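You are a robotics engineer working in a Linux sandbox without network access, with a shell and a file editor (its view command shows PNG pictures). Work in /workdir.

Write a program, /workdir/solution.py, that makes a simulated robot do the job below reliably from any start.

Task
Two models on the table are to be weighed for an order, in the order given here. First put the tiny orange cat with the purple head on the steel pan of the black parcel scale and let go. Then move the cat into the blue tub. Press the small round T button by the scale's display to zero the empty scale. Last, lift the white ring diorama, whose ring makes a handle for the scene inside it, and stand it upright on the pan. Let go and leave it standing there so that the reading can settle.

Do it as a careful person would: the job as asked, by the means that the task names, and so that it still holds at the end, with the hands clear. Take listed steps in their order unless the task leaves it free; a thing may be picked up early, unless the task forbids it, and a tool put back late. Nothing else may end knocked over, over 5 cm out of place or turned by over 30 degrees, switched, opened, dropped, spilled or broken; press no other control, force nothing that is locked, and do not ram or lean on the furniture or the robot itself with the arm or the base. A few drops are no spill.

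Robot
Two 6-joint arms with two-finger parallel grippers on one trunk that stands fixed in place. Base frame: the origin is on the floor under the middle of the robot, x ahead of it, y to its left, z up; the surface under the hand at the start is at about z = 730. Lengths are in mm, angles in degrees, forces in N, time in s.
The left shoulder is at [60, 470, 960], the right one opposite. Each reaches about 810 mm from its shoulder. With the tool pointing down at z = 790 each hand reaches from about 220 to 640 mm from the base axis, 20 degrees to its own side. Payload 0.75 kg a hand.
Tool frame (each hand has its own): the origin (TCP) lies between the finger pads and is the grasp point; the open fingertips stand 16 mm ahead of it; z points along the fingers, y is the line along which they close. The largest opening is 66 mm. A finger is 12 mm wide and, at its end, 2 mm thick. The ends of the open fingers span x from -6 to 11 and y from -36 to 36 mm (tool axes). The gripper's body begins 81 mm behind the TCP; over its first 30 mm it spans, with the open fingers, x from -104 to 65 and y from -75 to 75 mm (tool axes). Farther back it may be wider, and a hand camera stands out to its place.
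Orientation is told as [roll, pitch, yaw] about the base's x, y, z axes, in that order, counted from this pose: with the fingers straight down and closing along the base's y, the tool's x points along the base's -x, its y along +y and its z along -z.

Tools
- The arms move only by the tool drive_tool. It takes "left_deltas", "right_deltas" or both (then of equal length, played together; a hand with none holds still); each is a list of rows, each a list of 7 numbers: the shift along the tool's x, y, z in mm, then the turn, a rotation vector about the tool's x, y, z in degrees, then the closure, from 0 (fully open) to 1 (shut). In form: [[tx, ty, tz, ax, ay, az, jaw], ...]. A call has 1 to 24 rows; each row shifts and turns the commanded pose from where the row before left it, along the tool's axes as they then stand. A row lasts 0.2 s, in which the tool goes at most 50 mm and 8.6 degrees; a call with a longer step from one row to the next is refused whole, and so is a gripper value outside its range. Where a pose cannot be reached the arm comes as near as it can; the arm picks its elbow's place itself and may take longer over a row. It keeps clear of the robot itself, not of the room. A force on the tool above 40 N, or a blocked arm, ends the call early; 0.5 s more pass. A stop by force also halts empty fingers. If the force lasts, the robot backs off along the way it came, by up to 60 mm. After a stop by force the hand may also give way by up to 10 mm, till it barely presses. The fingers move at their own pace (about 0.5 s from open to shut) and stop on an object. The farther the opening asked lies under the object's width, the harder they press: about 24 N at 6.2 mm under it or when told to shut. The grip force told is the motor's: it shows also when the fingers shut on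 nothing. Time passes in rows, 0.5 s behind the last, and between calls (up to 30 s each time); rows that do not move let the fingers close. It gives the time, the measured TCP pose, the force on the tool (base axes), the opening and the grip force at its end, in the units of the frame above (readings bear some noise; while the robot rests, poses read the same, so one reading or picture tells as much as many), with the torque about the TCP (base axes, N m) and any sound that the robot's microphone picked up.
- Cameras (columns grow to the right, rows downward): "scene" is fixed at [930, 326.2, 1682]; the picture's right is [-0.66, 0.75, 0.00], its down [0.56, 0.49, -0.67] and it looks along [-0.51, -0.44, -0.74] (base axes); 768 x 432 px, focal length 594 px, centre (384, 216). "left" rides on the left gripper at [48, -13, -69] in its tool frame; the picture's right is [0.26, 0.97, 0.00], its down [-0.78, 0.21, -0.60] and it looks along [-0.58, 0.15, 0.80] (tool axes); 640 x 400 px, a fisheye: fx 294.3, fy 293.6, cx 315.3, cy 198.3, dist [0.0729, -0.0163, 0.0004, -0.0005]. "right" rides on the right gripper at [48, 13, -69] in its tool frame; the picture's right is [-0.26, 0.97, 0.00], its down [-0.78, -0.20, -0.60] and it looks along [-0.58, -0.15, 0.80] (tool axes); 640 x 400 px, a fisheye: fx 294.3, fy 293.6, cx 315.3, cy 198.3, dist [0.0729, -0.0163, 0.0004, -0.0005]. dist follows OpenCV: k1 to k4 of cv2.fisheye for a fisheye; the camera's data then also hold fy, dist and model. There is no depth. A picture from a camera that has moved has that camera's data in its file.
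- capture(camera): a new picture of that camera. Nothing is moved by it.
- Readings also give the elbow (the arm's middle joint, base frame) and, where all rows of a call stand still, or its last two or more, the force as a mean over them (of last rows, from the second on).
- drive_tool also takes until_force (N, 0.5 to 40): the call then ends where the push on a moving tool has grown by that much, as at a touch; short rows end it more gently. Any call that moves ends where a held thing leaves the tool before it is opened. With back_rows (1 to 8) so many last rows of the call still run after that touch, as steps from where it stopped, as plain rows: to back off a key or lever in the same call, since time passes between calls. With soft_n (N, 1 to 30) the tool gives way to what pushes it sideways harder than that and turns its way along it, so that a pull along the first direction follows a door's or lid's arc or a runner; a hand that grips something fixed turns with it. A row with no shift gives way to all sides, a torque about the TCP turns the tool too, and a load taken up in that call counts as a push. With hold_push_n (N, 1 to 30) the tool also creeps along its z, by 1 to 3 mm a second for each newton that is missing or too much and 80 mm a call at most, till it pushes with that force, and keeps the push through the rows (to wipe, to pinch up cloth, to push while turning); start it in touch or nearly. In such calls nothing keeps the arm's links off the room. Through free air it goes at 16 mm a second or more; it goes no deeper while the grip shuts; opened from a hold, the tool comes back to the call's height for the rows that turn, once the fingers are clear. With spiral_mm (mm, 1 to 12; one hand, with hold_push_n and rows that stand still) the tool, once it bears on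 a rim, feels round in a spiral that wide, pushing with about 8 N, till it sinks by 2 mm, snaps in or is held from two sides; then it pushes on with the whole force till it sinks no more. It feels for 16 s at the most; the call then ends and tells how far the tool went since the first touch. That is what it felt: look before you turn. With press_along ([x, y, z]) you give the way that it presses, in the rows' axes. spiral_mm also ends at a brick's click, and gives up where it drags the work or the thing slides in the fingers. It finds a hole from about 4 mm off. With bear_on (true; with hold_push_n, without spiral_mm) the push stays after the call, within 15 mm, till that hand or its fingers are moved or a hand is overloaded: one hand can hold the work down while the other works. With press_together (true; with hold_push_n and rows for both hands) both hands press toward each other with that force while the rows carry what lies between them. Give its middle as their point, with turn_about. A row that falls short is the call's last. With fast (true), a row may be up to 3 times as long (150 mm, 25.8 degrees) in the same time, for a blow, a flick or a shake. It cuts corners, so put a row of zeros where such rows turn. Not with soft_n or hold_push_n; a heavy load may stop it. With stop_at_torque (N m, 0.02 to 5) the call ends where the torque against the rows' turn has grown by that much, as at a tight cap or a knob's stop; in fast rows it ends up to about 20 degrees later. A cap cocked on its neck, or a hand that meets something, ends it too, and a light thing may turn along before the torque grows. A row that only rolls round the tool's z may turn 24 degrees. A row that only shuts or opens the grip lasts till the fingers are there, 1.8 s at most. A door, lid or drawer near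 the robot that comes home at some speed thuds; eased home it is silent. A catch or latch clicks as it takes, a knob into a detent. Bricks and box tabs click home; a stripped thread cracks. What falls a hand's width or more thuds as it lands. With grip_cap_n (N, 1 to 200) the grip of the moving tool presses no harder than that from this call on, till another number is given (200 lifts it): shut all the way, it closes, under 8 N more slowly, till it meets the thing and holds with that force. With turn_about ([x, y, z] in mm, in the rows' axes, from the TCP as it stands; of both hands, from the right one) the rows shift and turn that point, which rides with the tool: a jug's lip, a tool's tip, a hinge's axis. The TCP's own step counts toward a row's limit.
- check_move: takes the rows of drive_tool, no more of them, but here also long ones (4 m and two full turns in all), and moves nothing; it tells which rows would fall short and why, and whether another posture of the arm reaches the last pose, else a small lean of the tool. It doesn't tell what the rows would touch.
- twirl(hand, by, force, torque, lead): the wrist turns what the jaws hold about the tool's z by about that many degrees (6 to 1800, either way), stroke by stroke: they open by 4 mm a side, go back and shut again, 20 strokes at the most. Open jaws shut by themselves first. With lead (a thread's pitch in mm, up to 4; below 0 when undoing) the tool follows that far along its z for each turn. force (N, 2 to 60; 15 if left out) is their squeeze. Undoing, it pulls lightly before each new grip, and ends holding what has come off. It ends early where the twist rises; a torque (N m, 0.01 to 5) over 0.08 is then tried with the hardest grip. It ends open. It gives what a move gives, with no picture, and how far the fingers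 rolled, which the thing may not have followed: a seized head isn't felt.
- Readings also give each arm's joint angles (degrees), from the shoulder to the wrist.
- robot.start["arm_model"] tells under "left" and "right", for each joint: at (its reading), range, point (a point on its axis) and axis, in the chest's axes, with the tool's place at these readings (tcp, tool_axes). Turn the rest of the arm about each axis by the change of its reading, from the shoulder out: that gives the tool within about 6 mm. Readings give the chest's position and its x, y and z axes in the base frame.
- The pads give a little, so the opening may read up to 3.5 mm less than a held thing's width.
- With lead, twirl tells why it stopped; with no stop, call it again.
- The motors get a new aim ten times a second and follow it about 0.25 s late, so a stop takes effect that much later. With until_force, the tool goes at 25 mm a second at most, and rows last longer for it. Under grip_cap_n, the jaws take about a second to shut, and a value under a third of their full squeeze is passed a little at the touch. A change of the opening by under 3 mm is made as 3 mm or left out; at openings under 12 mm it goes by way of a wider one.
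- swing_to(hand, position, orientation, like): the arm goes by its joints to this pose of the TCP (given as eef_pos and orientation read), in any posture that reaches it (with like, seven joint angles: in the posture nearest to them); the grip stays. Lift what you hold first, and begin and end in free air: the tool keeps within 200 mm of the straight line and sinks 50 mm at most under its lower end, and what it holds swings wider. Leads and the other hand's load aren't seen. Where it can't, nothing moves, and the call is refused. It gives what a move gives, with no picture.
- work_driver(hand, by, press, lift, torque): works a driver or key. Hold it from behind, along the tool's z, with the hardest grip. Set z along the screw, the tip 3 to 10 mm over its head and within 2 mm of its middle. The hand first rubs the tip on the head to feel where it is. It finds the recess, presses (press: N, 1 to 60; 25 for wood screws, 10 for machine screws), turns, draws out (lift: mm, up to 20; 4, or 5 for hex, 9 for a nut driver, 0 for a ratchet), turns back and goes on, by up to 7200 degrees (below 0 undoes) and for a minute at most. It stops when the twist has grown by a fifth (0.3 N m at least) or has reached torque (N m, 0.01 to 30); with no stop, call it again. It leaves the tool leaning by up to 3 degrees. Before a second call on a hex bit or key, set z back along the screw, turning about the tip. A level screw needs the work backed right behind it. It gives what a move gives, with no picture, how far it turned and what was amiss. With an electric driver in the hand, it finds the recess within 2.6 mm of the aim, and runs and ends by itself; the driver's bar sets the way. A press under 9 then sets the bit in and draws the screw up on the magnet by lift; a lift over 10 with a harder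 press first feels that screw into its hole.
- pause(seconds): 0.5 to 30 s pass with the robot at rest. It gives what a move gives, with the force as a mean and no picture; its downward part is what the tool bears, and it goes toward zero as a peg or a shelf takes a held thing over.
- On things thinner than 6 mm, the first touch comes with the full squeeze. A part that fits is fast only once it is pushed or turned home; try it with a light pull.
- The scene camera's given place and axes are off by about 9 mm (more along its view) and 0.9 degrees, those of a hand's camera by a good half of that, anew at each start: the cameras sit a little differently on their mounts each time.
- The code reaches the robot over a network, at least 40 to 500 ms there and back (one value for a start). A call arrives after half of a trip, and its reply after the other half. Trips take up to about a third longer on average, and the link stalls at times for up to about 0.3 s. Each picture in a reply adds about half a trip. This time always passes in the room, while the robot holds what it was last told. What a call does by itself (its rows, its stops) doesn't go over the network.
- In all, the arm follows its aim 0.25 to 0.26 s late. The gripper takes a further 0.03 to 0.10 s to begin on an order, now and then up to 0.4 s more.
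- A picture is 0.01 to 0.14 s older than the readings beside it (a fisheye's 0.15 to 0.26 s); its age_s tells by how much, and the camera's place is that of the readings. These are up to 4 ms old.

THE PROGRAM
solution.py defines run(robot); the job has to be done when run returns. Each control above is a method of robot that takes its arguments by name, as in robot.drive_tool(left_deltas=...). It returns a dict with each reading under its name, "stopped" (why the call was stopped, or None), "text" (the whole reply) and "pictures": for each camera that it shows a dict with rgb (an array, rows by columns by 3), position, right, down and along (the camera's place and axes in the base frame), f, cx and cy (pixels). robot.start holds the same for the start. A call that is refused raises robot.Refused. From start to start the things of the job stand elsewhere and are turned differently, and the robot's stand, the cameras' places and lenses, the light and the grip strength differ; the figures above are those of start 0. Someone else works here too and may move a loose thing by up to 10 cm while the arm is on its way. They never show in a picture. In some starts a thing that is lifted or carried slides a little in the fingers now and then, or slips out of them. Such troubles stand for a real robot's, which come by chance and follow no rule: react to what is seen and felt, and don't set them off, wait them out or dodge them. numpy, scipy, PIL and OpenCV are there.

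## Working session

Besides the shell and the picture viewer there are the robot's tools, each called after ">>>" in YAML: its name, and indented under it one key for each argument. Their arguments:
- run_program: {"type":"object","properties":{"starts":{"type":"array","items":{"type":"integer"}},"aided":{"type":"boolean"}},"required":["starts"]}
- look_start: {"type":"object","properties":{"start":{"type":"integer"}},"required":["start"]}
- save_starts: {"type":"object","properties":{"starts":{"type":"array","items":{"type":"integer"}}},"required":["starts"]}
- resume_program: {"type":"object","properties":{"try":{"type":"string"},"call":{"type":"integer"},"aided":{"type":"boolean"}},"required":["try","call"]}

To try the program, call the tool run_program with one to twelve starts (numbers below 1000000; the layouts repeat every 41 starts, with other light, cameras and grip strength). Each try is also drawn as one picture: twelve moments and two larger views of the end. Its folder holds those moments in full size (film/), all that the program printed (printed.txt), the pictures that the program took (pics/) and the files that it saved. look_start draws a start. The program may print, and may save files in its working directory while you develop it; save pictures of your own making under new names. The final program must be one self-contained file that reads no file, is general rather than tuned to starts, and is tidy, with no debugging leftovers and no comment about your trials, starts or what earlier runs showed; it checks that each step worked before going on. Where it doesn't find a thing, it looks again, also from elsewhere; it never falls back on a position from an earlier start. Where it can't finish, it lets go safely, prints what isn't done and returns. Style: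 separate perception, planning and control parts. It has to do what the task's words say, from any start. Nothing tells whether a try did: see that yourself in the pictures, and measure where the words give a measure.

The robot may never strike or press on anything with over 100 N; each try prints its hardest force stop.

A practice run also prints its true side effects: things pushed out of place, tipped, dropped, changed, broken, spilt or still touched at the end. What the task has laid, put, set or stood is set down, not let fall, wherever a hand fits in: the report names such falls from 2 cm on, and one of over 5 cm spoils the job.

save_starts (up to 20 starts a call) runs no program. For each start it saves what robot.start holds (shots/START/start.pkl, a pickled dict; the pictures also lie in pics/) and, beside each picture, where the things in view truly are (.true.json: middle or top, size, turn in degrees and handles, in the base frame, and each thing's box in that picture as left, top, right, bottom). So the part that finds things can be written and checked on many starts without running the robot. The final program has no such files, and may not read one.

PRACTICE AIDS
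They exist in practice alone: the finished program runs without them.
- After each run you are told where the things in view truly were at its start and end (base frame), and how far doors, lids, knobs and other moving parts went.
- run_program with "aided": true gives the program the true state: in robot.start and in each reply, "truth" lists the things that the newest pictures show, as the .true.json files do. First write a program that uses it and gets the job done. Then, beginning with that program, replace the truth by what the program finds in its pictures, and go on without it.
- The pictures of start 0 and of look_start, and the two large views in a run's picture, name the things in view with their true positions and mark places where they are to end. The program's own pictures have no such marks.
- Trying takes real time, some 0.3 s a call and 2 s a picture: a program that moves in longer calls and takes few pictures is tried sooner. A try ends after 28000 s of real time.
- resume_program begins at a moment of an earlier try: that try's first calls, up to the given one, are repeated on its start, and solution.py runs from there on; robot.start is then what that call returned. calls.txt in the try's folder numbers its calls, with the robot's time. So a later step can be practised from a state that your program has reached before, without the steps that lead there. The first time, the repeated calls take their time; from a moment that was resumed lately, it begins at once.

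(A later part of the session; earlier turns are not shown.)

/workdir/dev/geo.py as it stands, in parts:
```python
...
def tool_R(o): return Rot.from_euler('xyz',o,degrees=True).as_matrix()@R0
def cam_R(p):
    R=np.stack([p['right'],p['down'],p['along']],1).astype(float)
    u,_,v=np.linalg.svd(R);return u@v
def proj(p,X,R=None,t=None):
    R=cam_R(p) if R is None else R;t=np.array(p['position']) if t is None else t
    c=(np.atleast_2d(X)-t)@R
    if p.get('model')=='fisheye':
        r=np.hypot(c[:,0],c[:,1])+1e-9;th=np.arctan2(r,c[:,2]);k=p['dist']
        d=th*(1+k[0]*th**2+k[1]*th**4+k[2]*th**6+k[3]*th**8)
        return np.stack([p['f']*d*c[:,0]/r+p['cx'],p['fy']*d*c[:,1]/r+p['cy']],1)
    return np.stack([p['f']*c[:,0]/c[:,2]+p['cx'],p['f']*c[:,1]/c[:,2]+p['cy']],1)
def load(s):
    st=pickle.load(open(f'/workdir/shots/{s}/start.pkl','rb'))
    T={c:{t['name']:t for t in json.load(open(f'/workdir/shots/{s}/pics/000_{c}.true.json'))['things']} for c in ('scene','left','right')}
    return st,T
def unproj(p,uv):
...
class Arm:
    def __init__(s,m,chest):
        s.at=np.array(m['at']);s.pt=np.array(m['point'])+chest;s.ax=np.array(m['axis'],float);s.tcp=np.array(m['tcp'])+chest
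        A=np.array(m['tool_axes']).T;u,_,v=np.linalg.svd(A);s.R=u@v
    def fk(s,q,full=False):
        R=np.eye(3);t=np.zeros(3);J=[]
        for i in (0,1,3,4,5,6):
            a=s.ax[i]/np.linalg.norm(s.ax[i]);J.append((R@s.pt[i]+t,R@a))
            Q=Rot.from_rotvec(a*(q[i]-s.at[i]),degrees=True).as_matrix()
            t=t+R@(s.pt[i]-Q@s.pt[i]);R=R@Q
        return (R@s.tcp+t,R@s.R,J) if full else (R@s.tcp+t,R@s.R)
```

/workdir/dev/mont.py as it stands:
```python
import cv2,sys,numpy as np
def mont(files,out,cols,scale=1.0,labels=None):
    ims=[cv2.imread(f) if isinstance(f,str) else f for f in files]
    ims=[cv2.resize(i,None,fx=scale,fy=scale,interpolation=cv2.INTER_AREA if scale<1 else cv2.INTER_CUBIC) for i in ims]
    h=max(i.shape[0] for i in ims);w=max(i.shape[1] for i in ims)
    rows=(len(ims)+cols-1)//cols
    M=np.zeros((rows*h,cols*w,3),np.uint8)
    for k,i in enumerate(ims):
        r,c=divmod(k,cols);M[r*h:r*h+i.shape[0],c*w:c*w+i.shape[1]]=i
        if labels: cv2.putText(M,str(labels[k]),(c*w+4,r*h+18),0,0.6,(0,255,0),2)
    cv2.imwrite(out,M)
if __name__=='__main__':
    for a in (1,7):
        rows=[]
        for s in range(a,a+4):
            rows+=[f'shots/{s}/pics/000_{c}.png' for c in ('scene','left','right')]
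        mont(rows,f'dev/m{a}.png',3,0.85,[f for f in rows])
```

```bash
cd /workdir; cat > dev/c4.py <<'E'
import sys;sys.path.insert(0,'dev')
from geo import *
from scipy.optimize import least_squares
np.set_printoptions(precision=2,suppress=True,linewidth=200)
L=pickle.load(open('runs/004_start0/log.pkl','rb'))
st,_=load(0);A=Arm(st['arm_model']['right'],np.array([0,0,960.]))
V=[(r,c['pictures']['right']) for k,r,c in L if k=='right']
T=[([360,-230,900],[0,15,0]),([360,-230,850],[0,15,0]),([360,-280,850],[0,15,0]),([360,-230,850],[0,15,0]),([360,-180,850],[0,15,0]),([360,-230,850],[0,15,0]),([360,-230,900],[0,15,0]),
                ([310,-230,900],[0,0,0]),([400,-230,900],[0,30,0]),([380,-260,880],[0,15,45]),([400,-260,880],[0,15,90]),([380,-260,880],[0,15,45]),([380,-230,880],[0,15,-45]),
                ([330,-300,880],[15,0,0]),([330,-260,880],[0,-15,30]),([334,-275,830],[0,0,0]),([334,-275,790],[0,0,0])]
prev=np.array(st['right_joint angles'])
for (r,_),(p,o) in zip(V,T):
    q=np.array(r['right_joint angles'])
    def f(x):
        t,R=A.fk(x);return np.r_[t-p,Rot.from_matrix(R@tool_R(o).T).as_rotvec()*200,x[2]]
    qc=least_squares(f,q).x
    print(np.delete(qc-prev,2),'   ',np.delete(q-qc,2));prev=qc
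for s in range(60):
    st,T=load(s)
    z={t['foot_top_z'][0] for c in T for t in T[c].values() if 'foot_top_z' in t}
    a=st['arm_model'];
    print(s,z,a['left']['point'][1],a['right']['point'][1],a['left']['range']==load(0)[0]['arm_model']['left']['range'],end=' | ') if (z!={730.0} or a['left']['point'][1]!=[60,470,0] or a['right']['point'][1]!=[60,-470,0]) else None
for s in range(41,60):
    a=load(s)[1];b=load(s-41)[1]
    A_={k:v for c in a for k,v in a[c].items()};B_={k:v for c in b for k,v in b[c].items()}
    print(s,[A_[n]['centre']==B_[n]['centre'] for n in('model cat','ring diorama','sorting tub','parcel scale')],load(s)[0]['pictures']['scene']['position'],load(s-41)[0]['pictures']['scene']['position'])
E
python3 dev/c4.py
```

```text
[ -0.29  15.46  11.     8.64 -14.59  -3.24]     [-0.01 -0.76 -0.2  -0.24  0.29 -0.06]
[-0.    4.66  3.37  0.38 -7.94 -1.29]     [-0.01 -0.72 -0.98 -0.32  0.83  0.03]
[-5.93 -3.99  6.72 -1.31 -1.99 -5.6 ]     [ 0.22  1.57 -1.1   0.1   0.73  0.03]
[ 5.93  3.99 -6.72  1.31  1.99  5.6 ]     [-0.21 -0.72  0.42 -0.32 -0.07 -0.37]
[ 5.2   4.8  -8.32  1.    2.75  5.23]     [-0.21 -0.32  0.04 -0.42 -0.11 -0.31]
[-5.2  -4.8   8.32 -1.   -2.75 -5.23]     [ 0.29  2.08 -0.88 -0.02  0.13  0.13]
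[ 0.   -4.66 -3.37 -0.38  7.94  1.29]     [ 0.09  1.94  0.2   0.06 -0.41 -0.26]
[  9.52 -13.76  18.67  -8.6  -17.54  12.4 ]     [-0.43  1.3  -0.77  0.06  0.73 -0.46]
[-15.21  28.79 -39.8   13.95  37.68 -16.78]     [ 0.08 -0.8   0.83 -0.18 -0.54  0.32]
[  6.05 -12.03  20.59 -16.73 -20.44 -36.38]     [-0.27  1.54 -0.56  0.45  0.29  0.  ]
[  2.92  -0.74   1.2   -9.82  -5.55 -37.95]     [-0.09  1.47 -0.47  0.16  0.25  0.35]
[-2.92  0.74 -1.2   9.82  5.55 37.95]     [ 0.13  0.74 -0.06 -0.25  0.09 -0.3 ]
[ -4.96  -3.76   6.07  18.86 -12.18  76.43]     [-0.01  1.5  -0.43 -0.22  0.27 -0.13]
[ -6.05 -18.48  26.49   2.84 -17.47 -55.89]     [ 0.14  1.47 -0.83 -0.15  0.34  0.35]
[ 15.61  -0.64   0.79 -22.95 -10.36   0.98]     [-0.37  1.21 -0.32  0.3   0.1  -0.13]
[-3.83 12.91 -7.06  4.04  8.88 23.24]     [ 0.16 -0.7   0.44 -0.24 -0.18 -0.36]
[-0.    6.01  1.34  0.   -7.35 -0.01]     [ 0.06 -0.72 -0.6  -0.24  0.47 -0.16]
41 [True, True, True, True] [1062.8  424.6 1510.5] [ 930.   326.2 1682. ]
42 [True, True, True, True] [1105.3  -48.9 1610.7] [1158.5 -479.9 1465.3]
43 [True, True, True, True] [ 774.3  804.4 1733.7] [ 653.  -625.5 1689.2]
44 [True, True, True, True] [ 783.4  416.2 1702.3] [-170.2 -475.4 1582. ]
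45 [True, True, True, True] [ 783.2  434.  1606.5] [ 929.8  312.7 1595.9]
46 [True, True, True, True] [ 814.8  400.8 1620.8] [ 722.9  472.8 1603.1]
47 [True, True, True, True] [ 388.   608.8 1476. ] [1179.1 -513.2 1425.4]
48 [True, True, True, True] [ 805.4 -507.  1686.5] [-117.2 -564.5 1940.3]
49 [True, True, True, True] [ 736.6  500.  1465.9] [ 835.6 -557.4 1585.8]
50 [True, True, True, True] [ 306.9 -890.7 1410.9] [ 905.7 -336.  1722.7]
51 [False, True, True, True] [1043.2 -435.7 1721.9] [1175.  -129.8 1666.8]
52 [True, True, True, True] [1019.7  338.2 1621.8] [ 803.   558.8 1570.3]
53 [True, True, True, True] [ 792.1  283.4 1652.8] [ 277.1 -907.  1407.4]
54 [True, True, True, True] [ 807.7 -743.4 1571.6] [ 902.   281.9 1676.2]
55 [True, True, True, True] [ 769.6  279.2 1615.1] [ 823.4  269.  1590.9]
56 [True, True, True, True] [1011.4  360.4 1995.1] [1027.8 -536.1 1593.5]
57 [True, True, True, True] [ 585.   631.8 1426.9] [ 838.8  319.9 1614.9]
58 [True, True, True, True] [1375.6  221.3 1853. ] [1178.   101.6 1587. ]
59 [True, True, True, True] [1007.1 -247.9 1586.4] [ 981.5  -99.  1631.9]
```

```bash
cd /workdir; cat > dev/c5.py <<'E'
import sys,glob;sys.path.insert(0,'dev')
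from geo import *
from mont import mont
f=sorted(glob.glob('runs/004_start0/pics/*_right.png'))
I=np.stack([cv2.imread(x) for x in f[:-2]]).astype(np.float32)
med=np.median(I,0)
gam=lambda a:(255*(a/255.)**.5).astype(np.uint8)
ims=[gam(med[60:330,130:530]),gam(cv2.imread(f[-2])[60:330,130:530]),gam(cv2.imread(f[-1])[60:330,130:530])]
f=sorted(glob.glob('runs/004_start0/pics/*_left.png'))
I=np.stack([cv2.imread(x) for x in f]).astype(np.float32)
ims.append(gam(np.median(I,0)[60:330,130:530]))
mont(ims,'dev/a.png',2,2.0)
E
python3 dev/c5.py; python3 -c "
import cv2
a=cv2.imread('runs/004_start0/pics/'+sorted(x for x in __import__('os').listdir('runs/004_start0/pics') if x.endswith('scene.png'))[-1])
b=cv2.imread('shots/3/pics/000_scene.png')[0:260,260:620]
c=cv2.imread('shots/10/pics/000_scene.png')[0:130,420:768]
import sys;sys.path.insert(0,'dev')
from mont import mont
g=lambda a:(255*(a/255.)**.6).astype('uint8')
mont([g(cv2.resize(a[100:400,400:768],None,fx=2,fy=2)),g(cv2.resize(b,None,fx=2,fy=2))],'dev/b.png',2)"
```

```text
(no output)
```

View /workdir/dev/a.png

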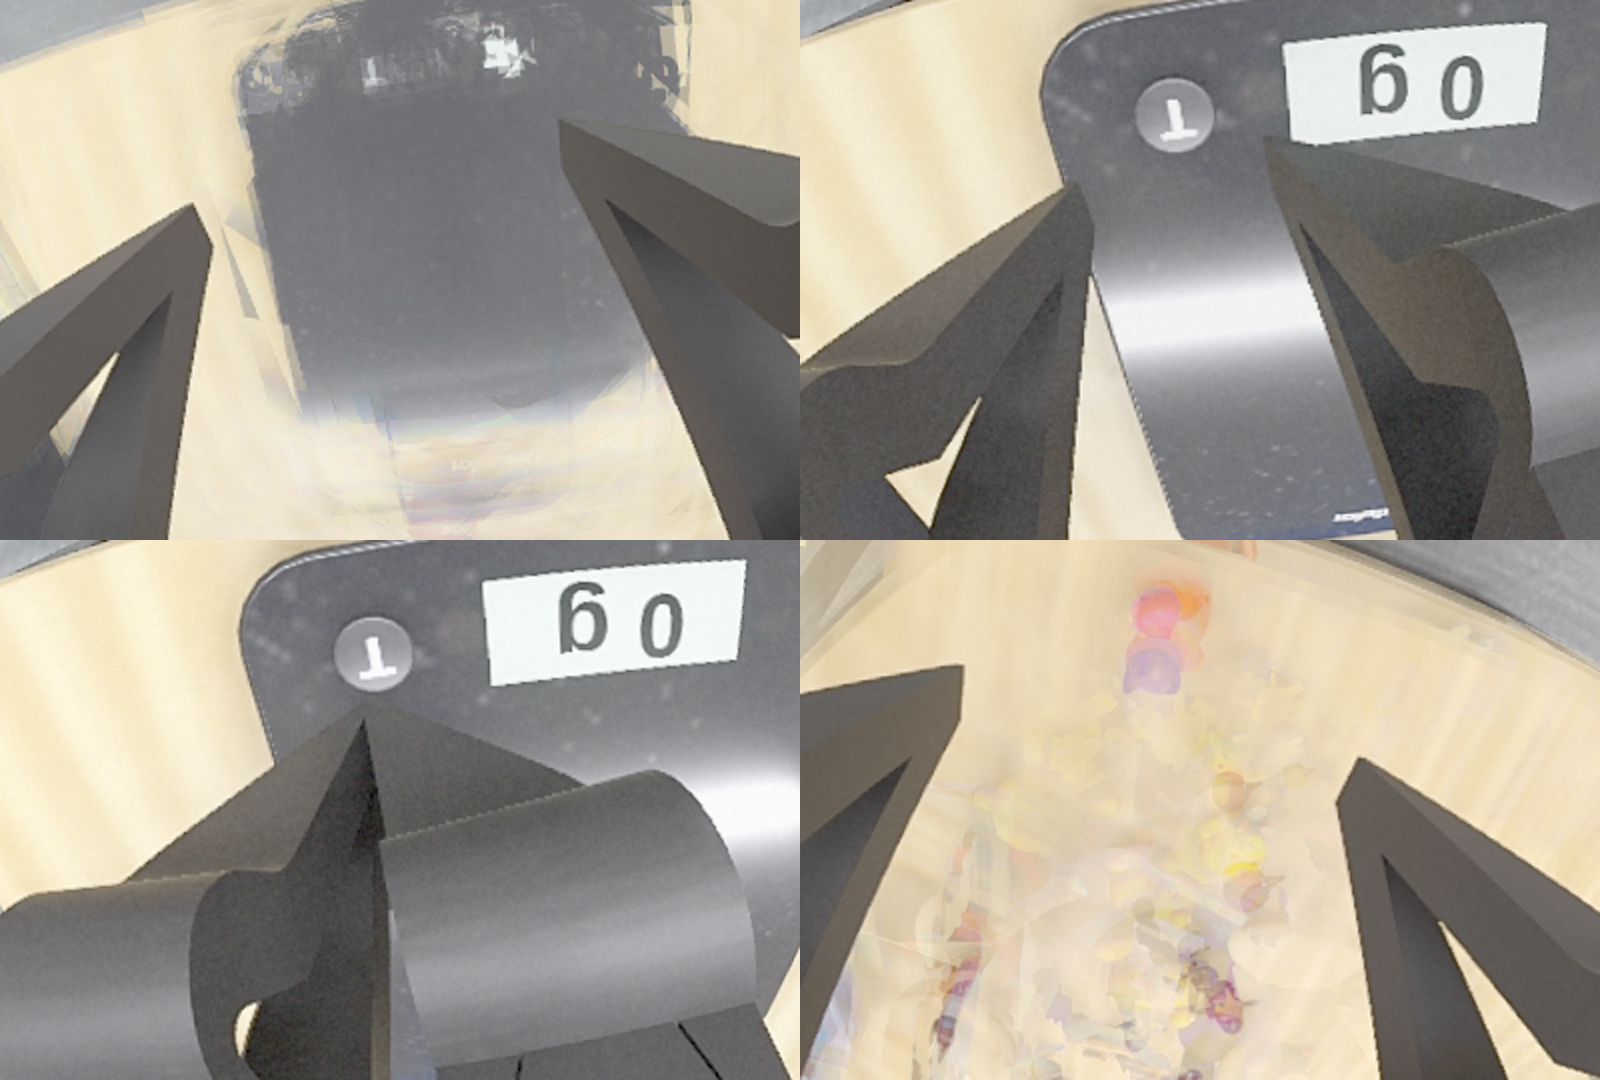

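View /workdir/dev/b.png

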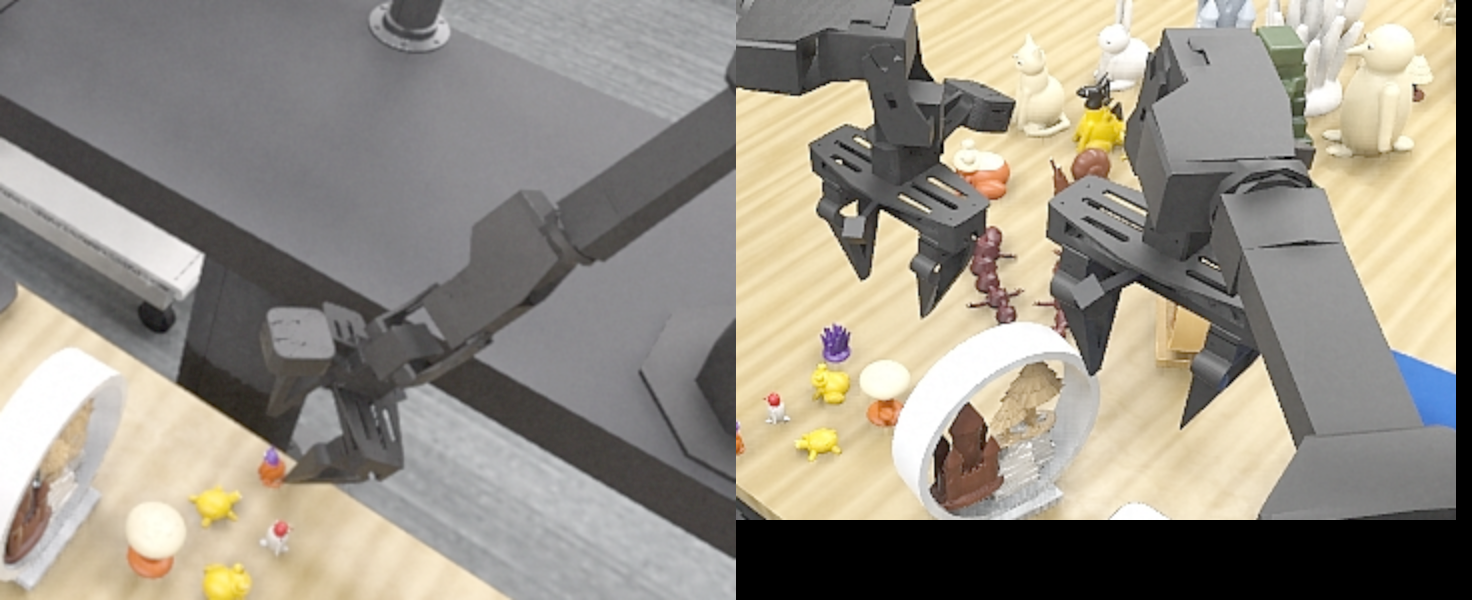

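```bash
cd /workdir; cat > dev/c6.py <<'E'
import sys,glob;sys.path.insert(0,'dev')
from geo import *
from mont import mont
A=[]
for s in range(60):
    for c in('left','right','scene'):
        im=cv2.imread(f'shots/{s}/pics/000_{c}.png');A.append(((im.min(2)>245).mean(),im.mean(),np.percentile(im.max(2),90),s,c))
A.sort(reverse=True);print([(round(a[0],2),a[3],a[4]) for a in A[:30]])
B=sorted(A,key=lambda a:a[2])
print([(int(a[2]),a[3],a[4]) for a in B[:12]])
sel=A[:7]+[a for a in A if a[4]=='left'][:2]+[a for a in A if a[4]=='scene'][:1]+B[:2]
mont([cv2.resize(cv2.imread(f'shots/{a[3]}/pics/000_{a[4]}.png'),(640,400)) for a in sel],'dev/a.png',4,.7,[f'{a[3]} {a[4]}' for a in sel])
print([ (s,h,np.round((load(s)[0]['pictures'][h]['position']-load(s)[0][h+'_eef_pos'])@tool_R(load(s)[0][h+'_orientation'])).tolist()) for s in range(60) for h in('left','right') if abs(((load(s)[0]['pictures'][h]['position']-load(s)[0][h+'_eef_pos'])@tool_R(load(s)[0][h+'_orientation']))[2]+68.7)>2])
print({(p['f'],p['cx'],p['cy']) for s in range(60) for c,p in load(s)[0]['pictures'].items() if c!='scene'})
E
python3 dev/c6.py
```

```text
[(np.float64(0.16), 4, 'right'), (np.float64(0.09), 17, 'right'), (np.float64(0.06), 48, 'left'), (np.float64(0.06), 9, 'left'), (np.float64(0.05), 36, 'left'), (np.float64(0.05), 18, 'left'), (np.float64(0.05), 17, 'left'), (np.float64(0.04), 44, 'left'), (np.float64(0.04), 12, 'left'), (np.float64(0.04), 38, 'right'), (np.float64(0.04), 52, 'left'), (np.float64(0.04), 21, 'left'), (np.float64(0.04), 35, 'left'), (np.float64(0.04), 58, 'left'), (np.float64(0.04), 14, 'left'), (np.float64(0.03), 30, 'left'), (np.float64(0.03), 45, 'left'), (np.float64(0.03), 16, 'left'), (np.float64(0.03), 39, 'right'), (np.float64(0.02), 9, 'right'), (np.float64(0.02), 37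, 'left'), (np.float64(0.02), 15, 'scene'), (np.float64(0.02), 7, 'left'), (np.float64(0.02), 15, 'right'), (np.float64(0.02), 29, 'scene'), (np.float64(0.02), 33, 'left'), (np.float64(0.02), 4, 'scene'), (np.float64(0.02), 39, 'scene'), (np.float64(0.02), 2, 'left'), (np.float64(0.02), 38, 'left')]
[(175, 38, 'scene'), (179, 23, 'left'), (181, 41, 'scene'), (182, 20, 'scene'), (184, 53, 'scene'), (187, 57, 'right'), (188, 40, 'left'), (191, 34, 'right'), (192, 34, 'scene'), (194, 28, 'scene'), (194, 20, 'left'), (194, 25, 'right')]
[(10, 'left', [43.0, -11.0, -61.0]), (16, 'right', [46.0, 14.0, -65.0]), (25, 'right', [45.0, 14.0, -64.0])]
{(294.3, 315.3, 198.3)}
```

View /workdir/dev/a.png

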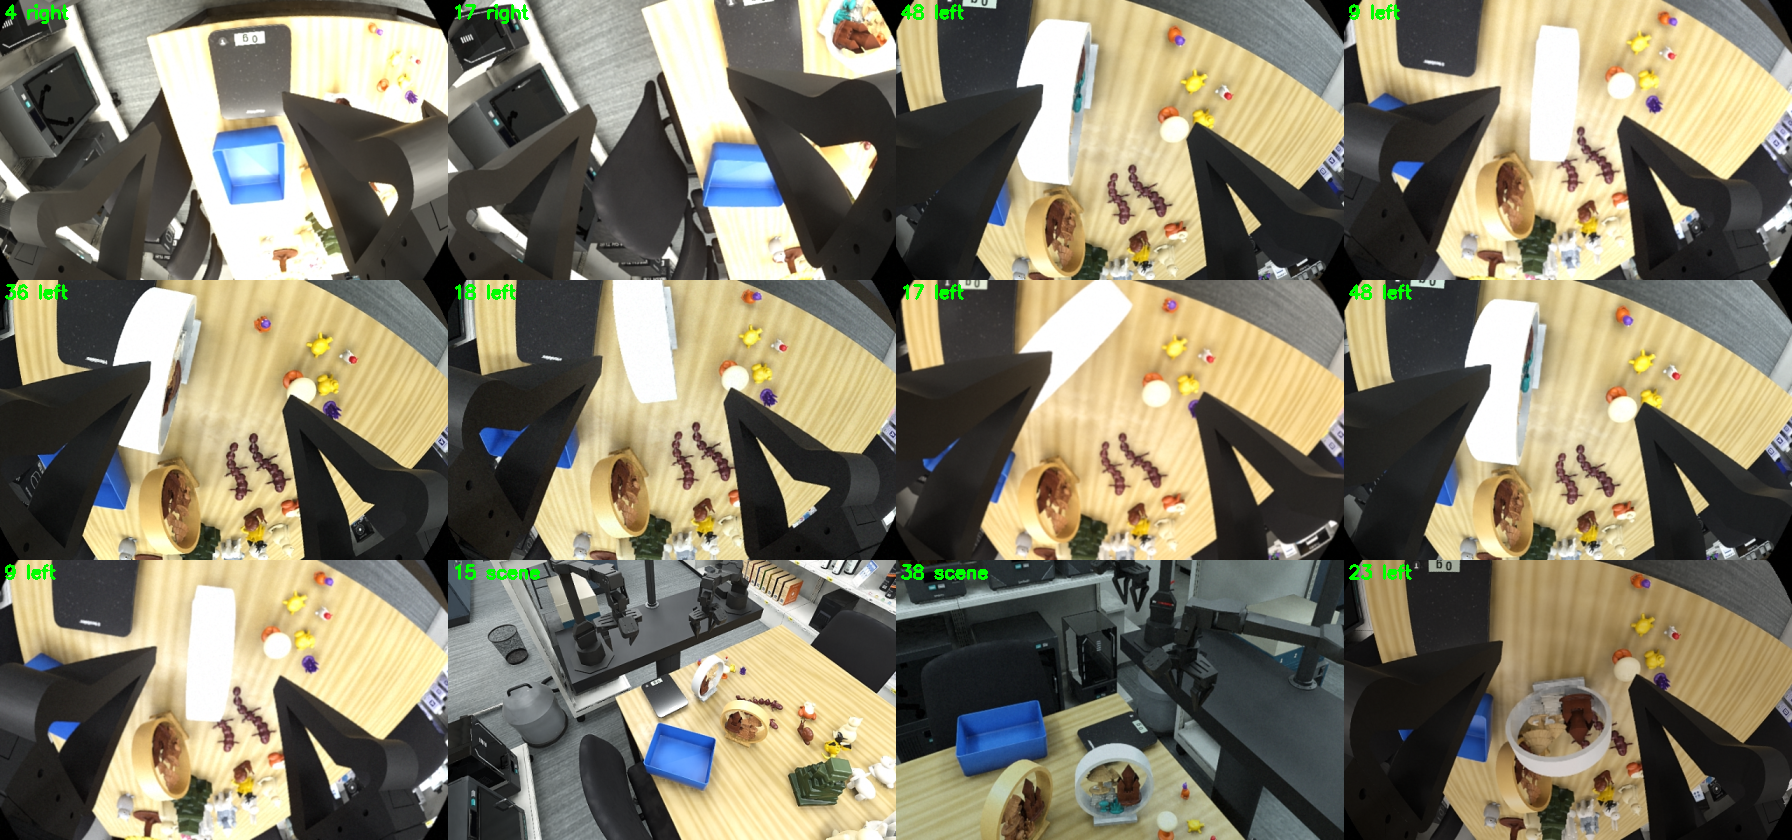

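```bash
cd /workdir; cat > dev/c7.py <<'E'
import sys;sys.path.insert(0,'dev')
from geo import *
from mont import mont
from scipy.optimize import least_squares
from scipy.ndimage import map_coordinates,gaussian_filter
np.set_printoptions(precision=2,suppress=True,linewidth=200)
V=[]
for s in range(60):
    st,_=load(s)
    for h in('left','right'):
        p=st['pictures'][h];Rt=tool_R(st[h+'_orientation'])
        I=p['rgb'].astype(np.float32);V.append(dict(p=p,R=Rt.T@cam_R(p),t=(p['position']-st[h+'_eef_pos'])@Rt,I=gaussian_filter(I[...,0],.7),h=h,s=s,w=65.9))
# initial lines from the left picture of start 0
v=V[0]
pix={'A-':(130+163/2,60+125/2),'B-':(130+161/2,60+180/2),'C-':(130+10/2,60+470/2),'D-':(130,60+153/2),'A+':(130+560/2,60+218/2),'B+':(130+537/2,60+262/2),'C+':(130+580/2,60+539/2),'D+':(130+799/2,60+375/2)}
for k,uv in pix.items():
    d=v['R']@unproj(v['p'],uv)[0];y=33*(1 if k[1]=='+' else -1);print(k,v['t']+d*(y-v['t'][1])/d[1])
def model(g,w):
    xa,xb,kb,t0,ka,ky,dy=g;P=[];T=[];O=[]
    for s in(1,-1):
        y=s*(w/2+dy)
        for u in np.linspace(.2,.8,4): P.append([xb+(xa-xb)*u,y,16]);T.append([1,0,0]);O.append([0,-s,1])
        for L in np.linspace(3,50,14): P.append([xb-kb*L,y,16-L]);T.append([-kb,0,-1]);O.append([-1,-s,0])
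        for L in np.linspace(3,36,12): P.append([xa+ka*L,y+s*(t0+ky*L),16-L]);T.append([ka,s*ky,-1]);O.append([1,s*.3,.3])
    return np.array(P),np.array(T),np.array(O)
def pose(v,x): return Rot.from_rotvec(x[:3],degrees=True).as_matrix()@v['R'],v['t']+x[3:]
def normals(v,x,g):
    P,T,O=model(g,v['w']);R,t=pose(v,x);u=proj(v['p'],P,R,t);n=proj(v['p'],P+O*.1,R,t)-u
    tg=proj(v['p'],P+T*.1,R,t)-u;m=np.stack([tg[:,1],-tg[:,0]],1);m*=np.sign((m*n).sum(1))[:,None];m/=np.linalg.norm(m,axis=1,keepdims=True);return u,m
def match(v,x,g,w):
    u,m=normals(v,x,g);s=np.arange(-w-1,w+1.1,.25)
    q=u[:,None]+m[:,None]*s[None,:,None];pr=map_coordinates(v['I'],[q[...,1],q[...,0]],order=1,mode='nearest')
    gr=(pr[:,8:]-pr[:,:-8])*(pr[:,:-8]<130);k=gr.argmax(1);ok=(gr.max(1)>40)&(k>0)&(k<gr.shape[1]-1)
    return u+m*s[k+4][:,None],m,ok
def res(v,x,g,M):
    P,_,_=model(g,v['w']);R,t=pose(v,x);return (((proj(v['p'],P,R,t)-M[0])*M[1]).sum(1))[M[2]]
g=np.array([8,-2,.33,1.,.33,.33,0])
X=np.zeros((len(V),6));pr=np.array([.4,.4,.4,3,3,3])
def each(ws,sg):
  for w in ws:
    for i,v in enumerate(V):
        M=match(v,X[i],g,w);X[i]=least_squares(lambda x:np.r_[res(v,x,g,M)/(w/6),x/pr*sg],X[i],loss='cauchy').x
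each((40,25,12),1)
from scipy.sparse import lil_matrix
for w in (12,8,5,3,3):
    Ms=[match(v,X[i],g,w) for i,v in enumerate(V)];use=[i for i in range(len(V)) if Ms[i][2].sum()>35]
    n=[Ms[i][2].sum()+6 for i in use];S=lil_matrix((sum(n)+1,7+6*len(use)));S[:,:7]=1;a=0
    for k,c in enumerate(n): S[a:a+c,7+6*k:13+6*k]=1;a+=c
    def f(z): return np.concatenate([np.r_[res(V[i],z[7+6*k:13+6*k],z[:7],Ms[i])/(w/8),z[7+6*k:13+6*k]/pr/2] for k,i in enumerate(use)]+[[z[6]*30]])
    o=least_squares(f,np.r_[g,X[use].ravel()],loss='cauchy',jac_sparsity=S,x_scale='jac',max_nfev=40);g=o.x[:7];X[use]=o.x[7:].reshape(-1,6)
    print(len(use),g,np.median(abs(o.fun))*w/8,X[use].mean(0),X[use].std(0),flush=True);each((w,),.5)
print(X[:4])
ims=[]
for i in(0,1,2,5,20,33):
    v=V[i];im=cv2.resize((255*(v['p']['rgb'][...,::-1]/255.)**.6).astype('uint8'),None,fx=2,fy=2);u,m=normals(v,X[i],g)
    for a in u: cv2.circle(im,(int(a[0]*2+.5),int(a[1]*2+.5)),2,(0,0,255),-1)
    ims.append(im[150:750,200:1100])
mont(ims,'dev/a.png',3,.7)
E
time python3 dev/c7.py
```

```text
A- [ 11.89 -33.     7.97]
B- [  2.05 -33.     9.43]
C- [  0.15 -33.   -41.84]
D- [ 28.06 -33.   -34.95]
A+ [ 6.99 33.   18.24]
B+ [-3.03 33.   18.52]
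C+ [-13.41  33.   -31.55]
D+ [ 25.65  33.   -37.96]
73 [ 8.28 -2.66  0.19  1.32  0.28  0.27 -0.66] 0.9973753553523141 [ 0.24 -0.97 -0.64 -1.6  -1.94  4.11] [2.44 1.33 1.38 5.47 6.43 7.45]
69 [ 8.17 -2.22  0.18  0.93  0.27  0.24 -0.96] 0.3455561899916404 [ 0.51 -0.42 -0.37 -2.32 -0.81  1.69] [1.4  0.68 1.54 4.56 5.91 6.57]
65 [ 8.1  -1.86  0.17  0.62  0.27  0.23 -1.11] 0.21352990935873695 [ 1.03 -0.23  0.11 -2.74  0.92  1.48] [1.09 0.65 0.73 4.   4.27 5.82]
64 [ 8.09 -1.77  0.17  0.57  0.27  0.23 -1.14] 0.17797616399921604 [ 1.33 -0.16  0.32 -2.71  1.51  1.3 ] [0.92 0.68 0.8  3.95 4.57 5.98]
64 [ 8.09 -1.76  0.17  0.57  0.26  0.23 -1.15] 0.20021409788056946 [ 1.39 -0.16  0.4  -2.69  1.68  1.26] [0.91 0.7  0.81 3.93 4.59 5.99]
[[ 1.11  0.2   0.7  -2.01  4.64  2.48]
 [-0.8   0.27  5.17  3.26 -0.89 -9.23]
 [ 1.26  0.1   0.77 -0.88  3.64 -3.  ]
 [-1.31  0.85 -0.51 -3.11 -5.76  5.71]]
real	0m40.298s
user	0m39.946s
sys	0m0.380s
```

View /workdir/dev/a.png

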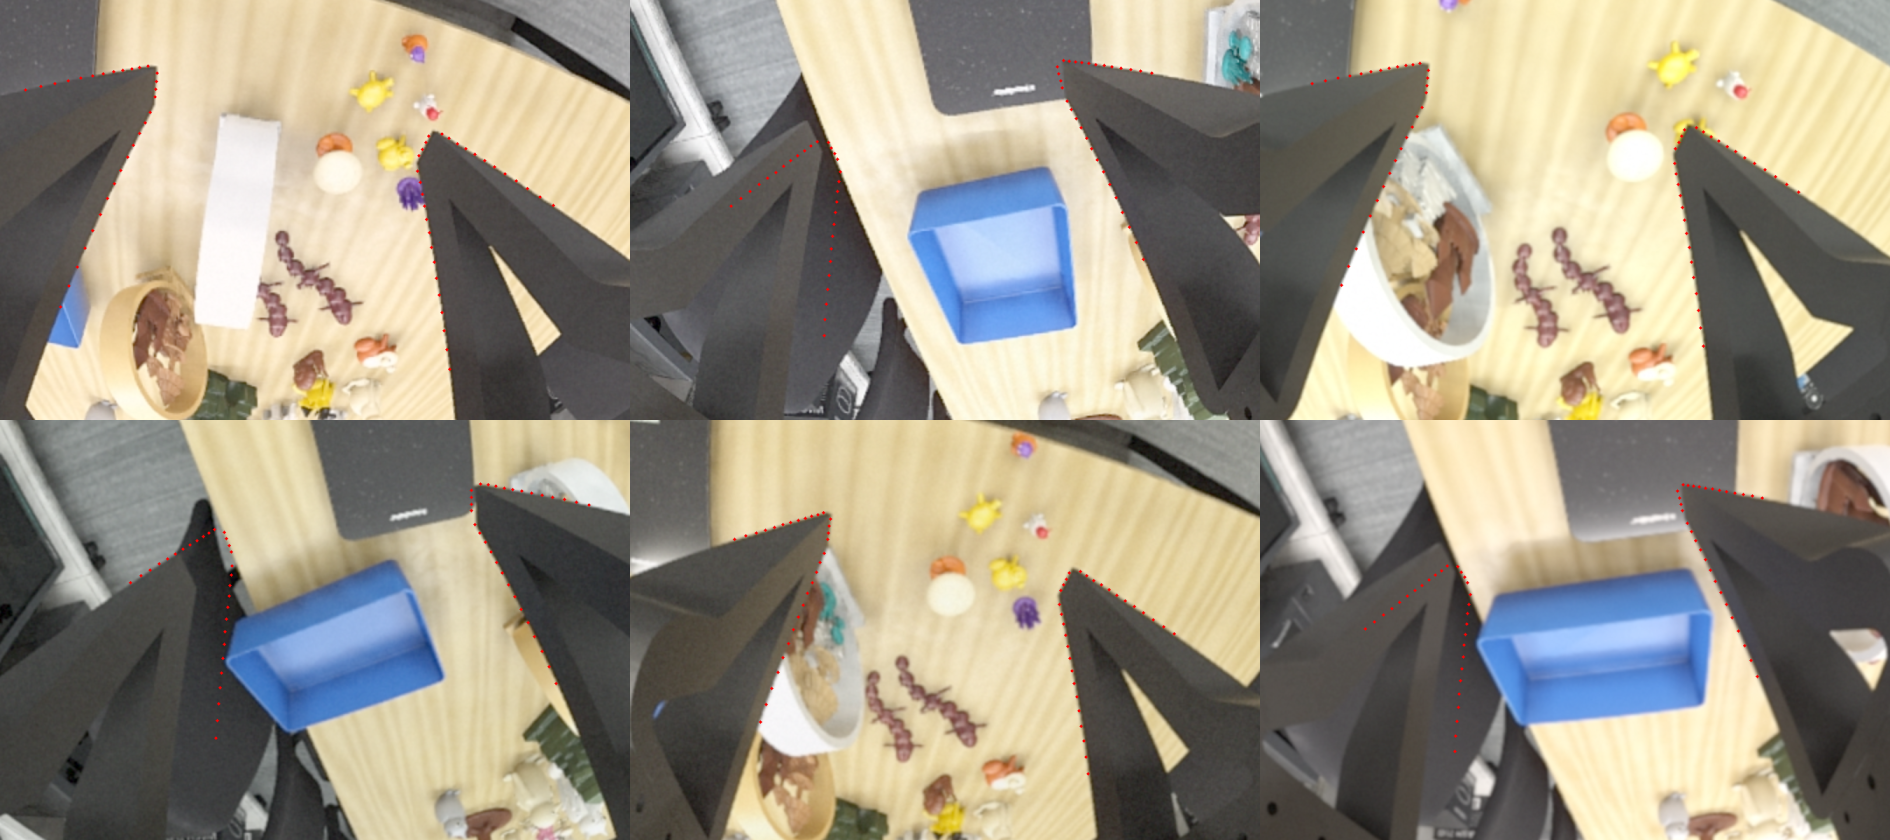

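```bash
mkdir -p /workdir/src; cd /workdir; cat > src/a_geometry.py <<'E'
"""Weigh two models: cat onto the scale, cat into the tub, zero the scale, ring onto the scale.

Parts: geometry (kinematics, shapes), perception (pictures to poses), planning (grasps and
paths), control (moving the arms) and the job itself. Lengths are in mm, angles in radians.
"""
import itertools
from collections import namedtuple

import cv2
import numpy as np
from scipy import ndimage
from scipy.optimize import least_squares
from scipy.sparse.csgraph import dijkstra
from scipy.spatial.transform import Rotation

# ======================================================================================
# Geometry
# ======================================================================================

SIDES = ("left", "right")
DEG = np.pi / 180
UP = np.array([0.0, 0.0, 1.0])
TOOL_DOWN = np.diag([-1.0, 1.0, -1.0])
TABLE_Z = 730.0
FULL_OPENING = 66.0


def rot_about(axis, angle):
    """Rotation matrices about coordinate axis 0, 1 or 2, for an array of angles."""
    angle = np.asarray(angle, float)
    i, j = (axis + 1) % 3, (axis + 2) % 3
    rot = np.zeros(angle.shape + (3, 3))
    rot[..., axis, axis] = 1
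    rot[..., i, i] = rot[..., j, j] = np.cos(angle)
    rot[..., j, i] = np.sin(angle)
    rot[..., i, j] = -np.sin(angle)
    return rot


def rot_y(angle):
    return rot_about(1, angle)


def rot_z(angle):
    return rot_about(2, angle)


def rot_of_vector(vector):
    return Rotation.from_rotvec(vector).as_matrix()


def vector_of_rot(rot):
    return Rotation.from_matrix(rot).as_rotvec()


def nearest_rotation(matrix):
    u, _, vt = np.linalg.svd(matrix)
    return u @ vt


def unit(vectors):
    vectors = np.asarray(vectors, float)
    return vectors / (np.linalg.norm(vectors, axis=-1, keepdims=True) + 1e-12)


def wrap(angle, period=2 * np.pi):
    return (angle + period / 2) % period - period / 2


def grid_of(*axes):
    """All combinations of the given values, one combination a row."""
    return np.stack(np.meshgrid(*axes, indexing="ij"), -1).reshape(-1, len(axes)).astype(float)


class Pose(namedtuple("Pose", "rot pos")):
    """A rigid placement, or an array of them."""

    def __matmul__(self, other):
        return Pose(self.rot @ other.rot, (self.rot @ other.pos[..., None])[..., 0] + self.pos)

    def inverse(self):
        back = np.swapaxes(self.rot, -1, -2)
        return Pose(back, -(back @ self.pos[..., None])[..., 0])

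    def apply(self, points):
        return points @ np.swapaxes(self.rot, -1, -2) + self.pos[..., None, :]

    def shifted(self, offset):
        return Pose(self.rot, self.pos + offset)

    def backed(self, distance):
        """The pose drawn back along its own z."""
        return self.shifted(-distance * self.rot[..., 2])

    def pick(self, index):
        return Pose(self.rot[index], self.pos[index])

    @property
    def yaw(self):
        return np.arctan2(self.rot[..., 1, 0], self.rot[..., 0, 0])


def standing(place):
    """The pose of an upright thing from (x, y, z, yaw)."""
    place = np.asarray(place, float)
    return Pose(rot_z(place[..., 3]), place[..., :3])


def nudge(six):
    """A pose from a rotation vector and a shift."""
    return Pose(rot_of_vector(six[:3]), np.asarray(six[3:], float))


def tool_reading(reply, side):
    turn = Rotation.from_euler("xyz", reply[side + "_orientation"], degrees=True)
    return Pose(turn.as_matrix() @ TOOL_DOWN, np.array(reply[side + "_eef_pos"], float))


class Chain:
    """Kinematics of one arm: waist, shoulder, elbow, forearm roll, wrist pitch, wrist roll."""

    USED_JOINTS = [0, 1, 3, 4, 5, 6]
    LIMIT_MARGIN = 5 * DEG
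    LEAST_ELBOW_BEND = 21 * DEG
    LEAST_WRIST_BEND = 13 * DEG

    def __init__(self, model, chest):
        point, axis, at, span = (np.array(model[key], float)[self.USED_JOINTS]
                                 for key in ("point", "axis", "at", "range"))
        tool = Pose(nearest_rotation(np.array(model["tool_axes"]).T), np.array(model["tcp"]) + chest)
        self.shoulder = point[1] + chest
        self.upper = np.linalg.norm(point[2] - point[1])
        self.fore = np.linalg.norm(point[4] - point[2])
        self.hand = np.linalg.norm(tool.pos - chest - point[4])
        q = self._solve(tool)
        self.sign = np.sign((self.joint_axes(q) * axis).sum(1))
        self.zero = q - self.sign * at * DEG
        ends = np.sort(self.zero[:, None] + self.sign[:, None] * span * DEG, axis=1)
        self.low, self.high = ends[:, 0] + self.LIMIT_MARGIN, ends[:, 1] - self.LIMIT_MARGIN
        self.low[2], self.low[4] = self.LEAST_ELBOW_BEND, self.LEAST_WRIST_BEND

    def angles(self, reading):
        return self.zero + self.sign * np.array(reading, float)[self.USED_JOINTS] * DEG

    def links(self, q):
        """Poses of the forearm (at the elbow), the wrist link (at the wrist) and the tool."""
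        waist = rot_z(q[..., 0])
        elbow = self.shoulder + self.upper * (waist @ rot_y(q[..., 1]))[..., 2]
        fore = waist @ rot_y(q[..., 1] + q[..., 2]) @ rot_z(q[..., 3])
        wrist = elbow + self.fore * fore[..., 2]
        bent = fore @ rot_y(q[..., 4])
        tool = Pose(bent @ rot_z(q[..., 5]), wrist + self.hand * bent[..., 2])
        return Pose(fore, elbow), Pose(bent, wrist), tool

    def tool(self, q):
        return self.links(q)[2]

    def joint_axes(self, q):
        fore, bent, _ = self.links(q)
        level = rot_z(q[0])[:, 1]
        return np.array([UP, level, level, fore.rot[:, 2], fore.rot[:, 1], bent.rot[:, 2]])

    def levers(self, q, point):
        """How a point that rides with the tool moves per radian of each joint (6 x 3)."""
        fore, bent, _ = self.links(q)
        origins = np.array([self.shoulder, self.shoulder, fore.pos, bent.pos, bent.pos, bent.pos])
        return np.cross(self.joint_axes(q), point - origins)

    def _solve(self, tool):
        reach = tool.pos - self.hand * tool.rot[..., 2] - self.shoulder
        waist = np.arctan2(reach[..., 1], reach[..., 0])
        cosine = ((reach ** 2).sum(-1) - self.upper ** 2 - self.fore ** 2) / (2 * self.upper * self.fore)
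        elbow = np.arccos(np.clip(cosine, -1, 1))
        shoulder = (np.arctan2(np.hypot(reach[..., 0], reach[..., 1]), reach[..., 2])
                    - np.arctan2(self.fore * np.sin(elbow), self.upper + self.fore * np.cos(elbow)))
        rest = np.swapaxes(rot_z(waist) @ rot_y(shoulder + elbow), -1, -2) @ tool.rot
        return np.stack([waist, shoulder, elbow, np.arctan2(rest[..., 1, 2], rest[..., 0, 2]),
                         np.arccos(np.clip(rest[..., 2, 2], -1, 1)),
                         np.arctan2(rest[..., 2, 1], -rest[..., 2, 0])], -1)

    def solve(self, tool):
        """Joint angles for tool poses, and how far inside their limits they lie (below 0: out of reach)."""
        q = self._solve(tool)
        return q, self.slack(q)

    def slack(self, q):
        return np.minimum(q - self.low, self.high - q).min(-1)

E
cat > dev/collect.py <<'E'
import pickle
class Arm:
    def __init__(s,robot,side):
        s.robot=robot;s.side=side;st=robot.start
        s.chain=Chain(st['arm_model'][side],np.array(st['chest position']))
        s.cmd=tool_reading(st,side);s.qc=s.chain._solve(s.cmd);s.reply=st;s.log=[]
    def goq(s,q,jaw=0,step=30,**kw):
        q0=s.qc;fine=s.chain.tool(q0+np.linspace(0,1,40)[:,None]*(q-q0))
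        d=np.linalg.norm(np.diff(fine.pos,axis=0),axis=1).max()*39;a=np.linalg.norm(vector_of_rot(np.swapaxes(fine.rot[:-1],1,2)@fine.rot[1:]),axis=1).max()*39
        n=int(max(1,np.ceil(d/step),np.ceil(a/(7*DEG))));rows=[]
        for u in np.linspace(0,1,n+1)[1:]:
            p=s.chain.tool(q0+u*(q-q0));r=s.cmd.inverse()@p;rows.append([*map(float,r.pos),*map(float,vector_of_rot(r.rot)/DEG),jaw]);s.cmd=p
        rows+=[[0]*6+[jaw]]*3
        for i in range(0,len(rows),24):
            s.reply=s.robot.drive_tool(**{s.side+'_deltas':rows[i:i+24]},**kw)
            if s.reply['stopped']: print('STOP',s.reply['stopped'])
        s.qc=q;qm=s.chain.angles(s.reply[s.side+'_joint angles'])
        s.log.append((q0,q,qm,s.reply[s.side+'_wrist_force'],s.reply[s.side+'_ft_torque'],s.reply.get(s.side+'_mean force')))
        if abs(qm-q).max()>4*DEG: print('far',np.round((qm-q)/DEG,1),np.round(q/DEG))
    def go(s,pose,jaw=0,**kw):
        q,sl=s.chain.solve(pose)
        if sl<0: print('unreachable',pose.pos);return False
        s.goq(q,jaw,**kw);return True
def tp(p,az,tilt,roll=0): return Pose(rot_z(az*DEG)@rot_y(-tilt*DEG)@TOOL_DOWN@rot_z(roll*DEG),np.array(p,float))
def run(robot):
    T={t['name']:t for t in robot.start['truth']};sc=np.array(T['parcel scale']['centre']);cat=np.array(T['model cat']['centre']);ring=np.array(T['ring diorama']['centre']);tub=np.array(T['sorting tub']['centre'])
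    A={h:Arm(robot,h) for h in SIDES};pics=[];rng=np.random.default_rng(int(cat[0]))
    def cap(h,tag):
        r=robot.capture(camera=h);rep=A[h if h!='scene' else 'right'].reply
        pics.append((h,tag,{k:v for k,v in rep.items() if k not in('pictures','truth')},r['pictures'][h],r['truth']))
    def mount(h):
        p=robot.start['pictures'][h];return tool_reading(robot.start,h).inverse()@Pose(nearest_rotation(np.stack([p['right'],p['down'],p['along']],1)),p['position'])
    def looks(h,target,n,dist,zmin,tag):
        a=A[h];M=mount(h);c=0
        for _ in range(20000):
            R=tp([0,0,0],rng.uniform(-120,120),rng.uniform(-10,55),rng.choice([0,0,0,180])+rng.uniform(-40,40)).rot
            ray=R@unit(np.array([0,0,45])-M.pos+rng.normal(0,8,3));pose=Pose(R,target-ray*rng.uniform(*dist)-R@M.pos)
            q,sl=a.chain.solve(pose)
            if sl<0 or abs(q[3])>80*DEG or abs(q[5])>140*DEG: continue
            ok=True
            for u in np.linspace(0,1,15):
                P=a.chain.tool(a.qc+u*(q-a.qc)).apply(np.vstack([grid_of([-104,0,65],[-75,0,75],[-81,-200]),grid_of([0],[-36,36],[16])]))
                near=(np.linalg.norm(P[:,:2]-ring[:2],axis=1)<170)|(P[:,0]>560)
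                if (P[near,2]<965).any() or P[:,2].min()<zmin or P[:,0].min()<190: ok=False
            if not ok: continue
            a.goq(q);cap(h,tag);c+=1
            if c==n: break
        else: print('only',c,tag)
    def up(h):
        p=A[h].cmd;A[h].go(Pose(p.rot,np.array([*p.pos[:2],max(p.pos[2],1000)])))
    A['left'].go(tp([330,420,1030],0,0));A['right'].go(tp([330,-420,1030],0,0));cap('scene','scene')
    for h,p,az in(('left',[450,400,860],0),('right',[sc[0]+130,sc[1]+60,990],50)):
        a=A[h];a.go(tp([p[0],p[1],1000],az,20));a.go(tp(p,az,20))
        for j in(0,.4,.75,0): a.goq(a.qc,j);cap(h,'finger')
        up(h)
    looks('right',sc,9,(170,340),830,'scale');looks('right',ring+[0,0,80],3,(150,260),830,'ring');looks('right',tub,2,(250,380),880,'tub')
    up('right');A['right'].go(tp([330,-420,1030],0,0))
    looks('left',sc,6,(250,450),850,'scale');looks('left',ring+[0,0,80],3,(150,260),850,'ring');looks('left',cat,5,(130,260),815,'cat')
    cap('scene','scene')
    pickle.dump(({k:v for k,v in robot.start.items()},pics,{h:A[h].log for h in SIDES}),open('log.pkl','wb'))
E
cat src/a_geometry.py dev/collect.py > solution.py; python3 -c "
import solution as S,pickle,numpy as np
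np.set_printoptions(precision=1,suppress=True)
st=pickle.load(open('shots/3/start.pkl','rb'))
for h in S.SIDES:
    c=S.Chain(st['arm_model'][h],np.array(st['chest position']));print(c.upper,c.fore,c.hand,c.sign,c.zero/S.DEG,c.low/S.DEG,c.high/S.DEG,c.tool(c.angles(st[h+'_joint angles'])).pos-st[h+'_eef_pos'])
"
```

```text
305.85024113117845 300.0276820561729 199.72546157162836 [-1.  1.  1. -1.  1. -1.] [ -0.   11.2 -11.2   0.   -0.   -0. ] [-170.   -87.8   21.  -170.    13.  -170. ] [170.   76.2 161.8 170.  121.  170. ] [ 0.1 -0.1 -0.2]
305.83714620693155 299.96474792881907 199.8170162924069 [1. 1. 1. 1. 1. 1.] [  0.   11.2 -11.2  -0.   -0.    0.1] [-170.   -87.8   21.  -170.    13.  -169.9] [170.   76.2 161.8 170.  121.  170.1] [-0.2  0.1 -0. ]
```

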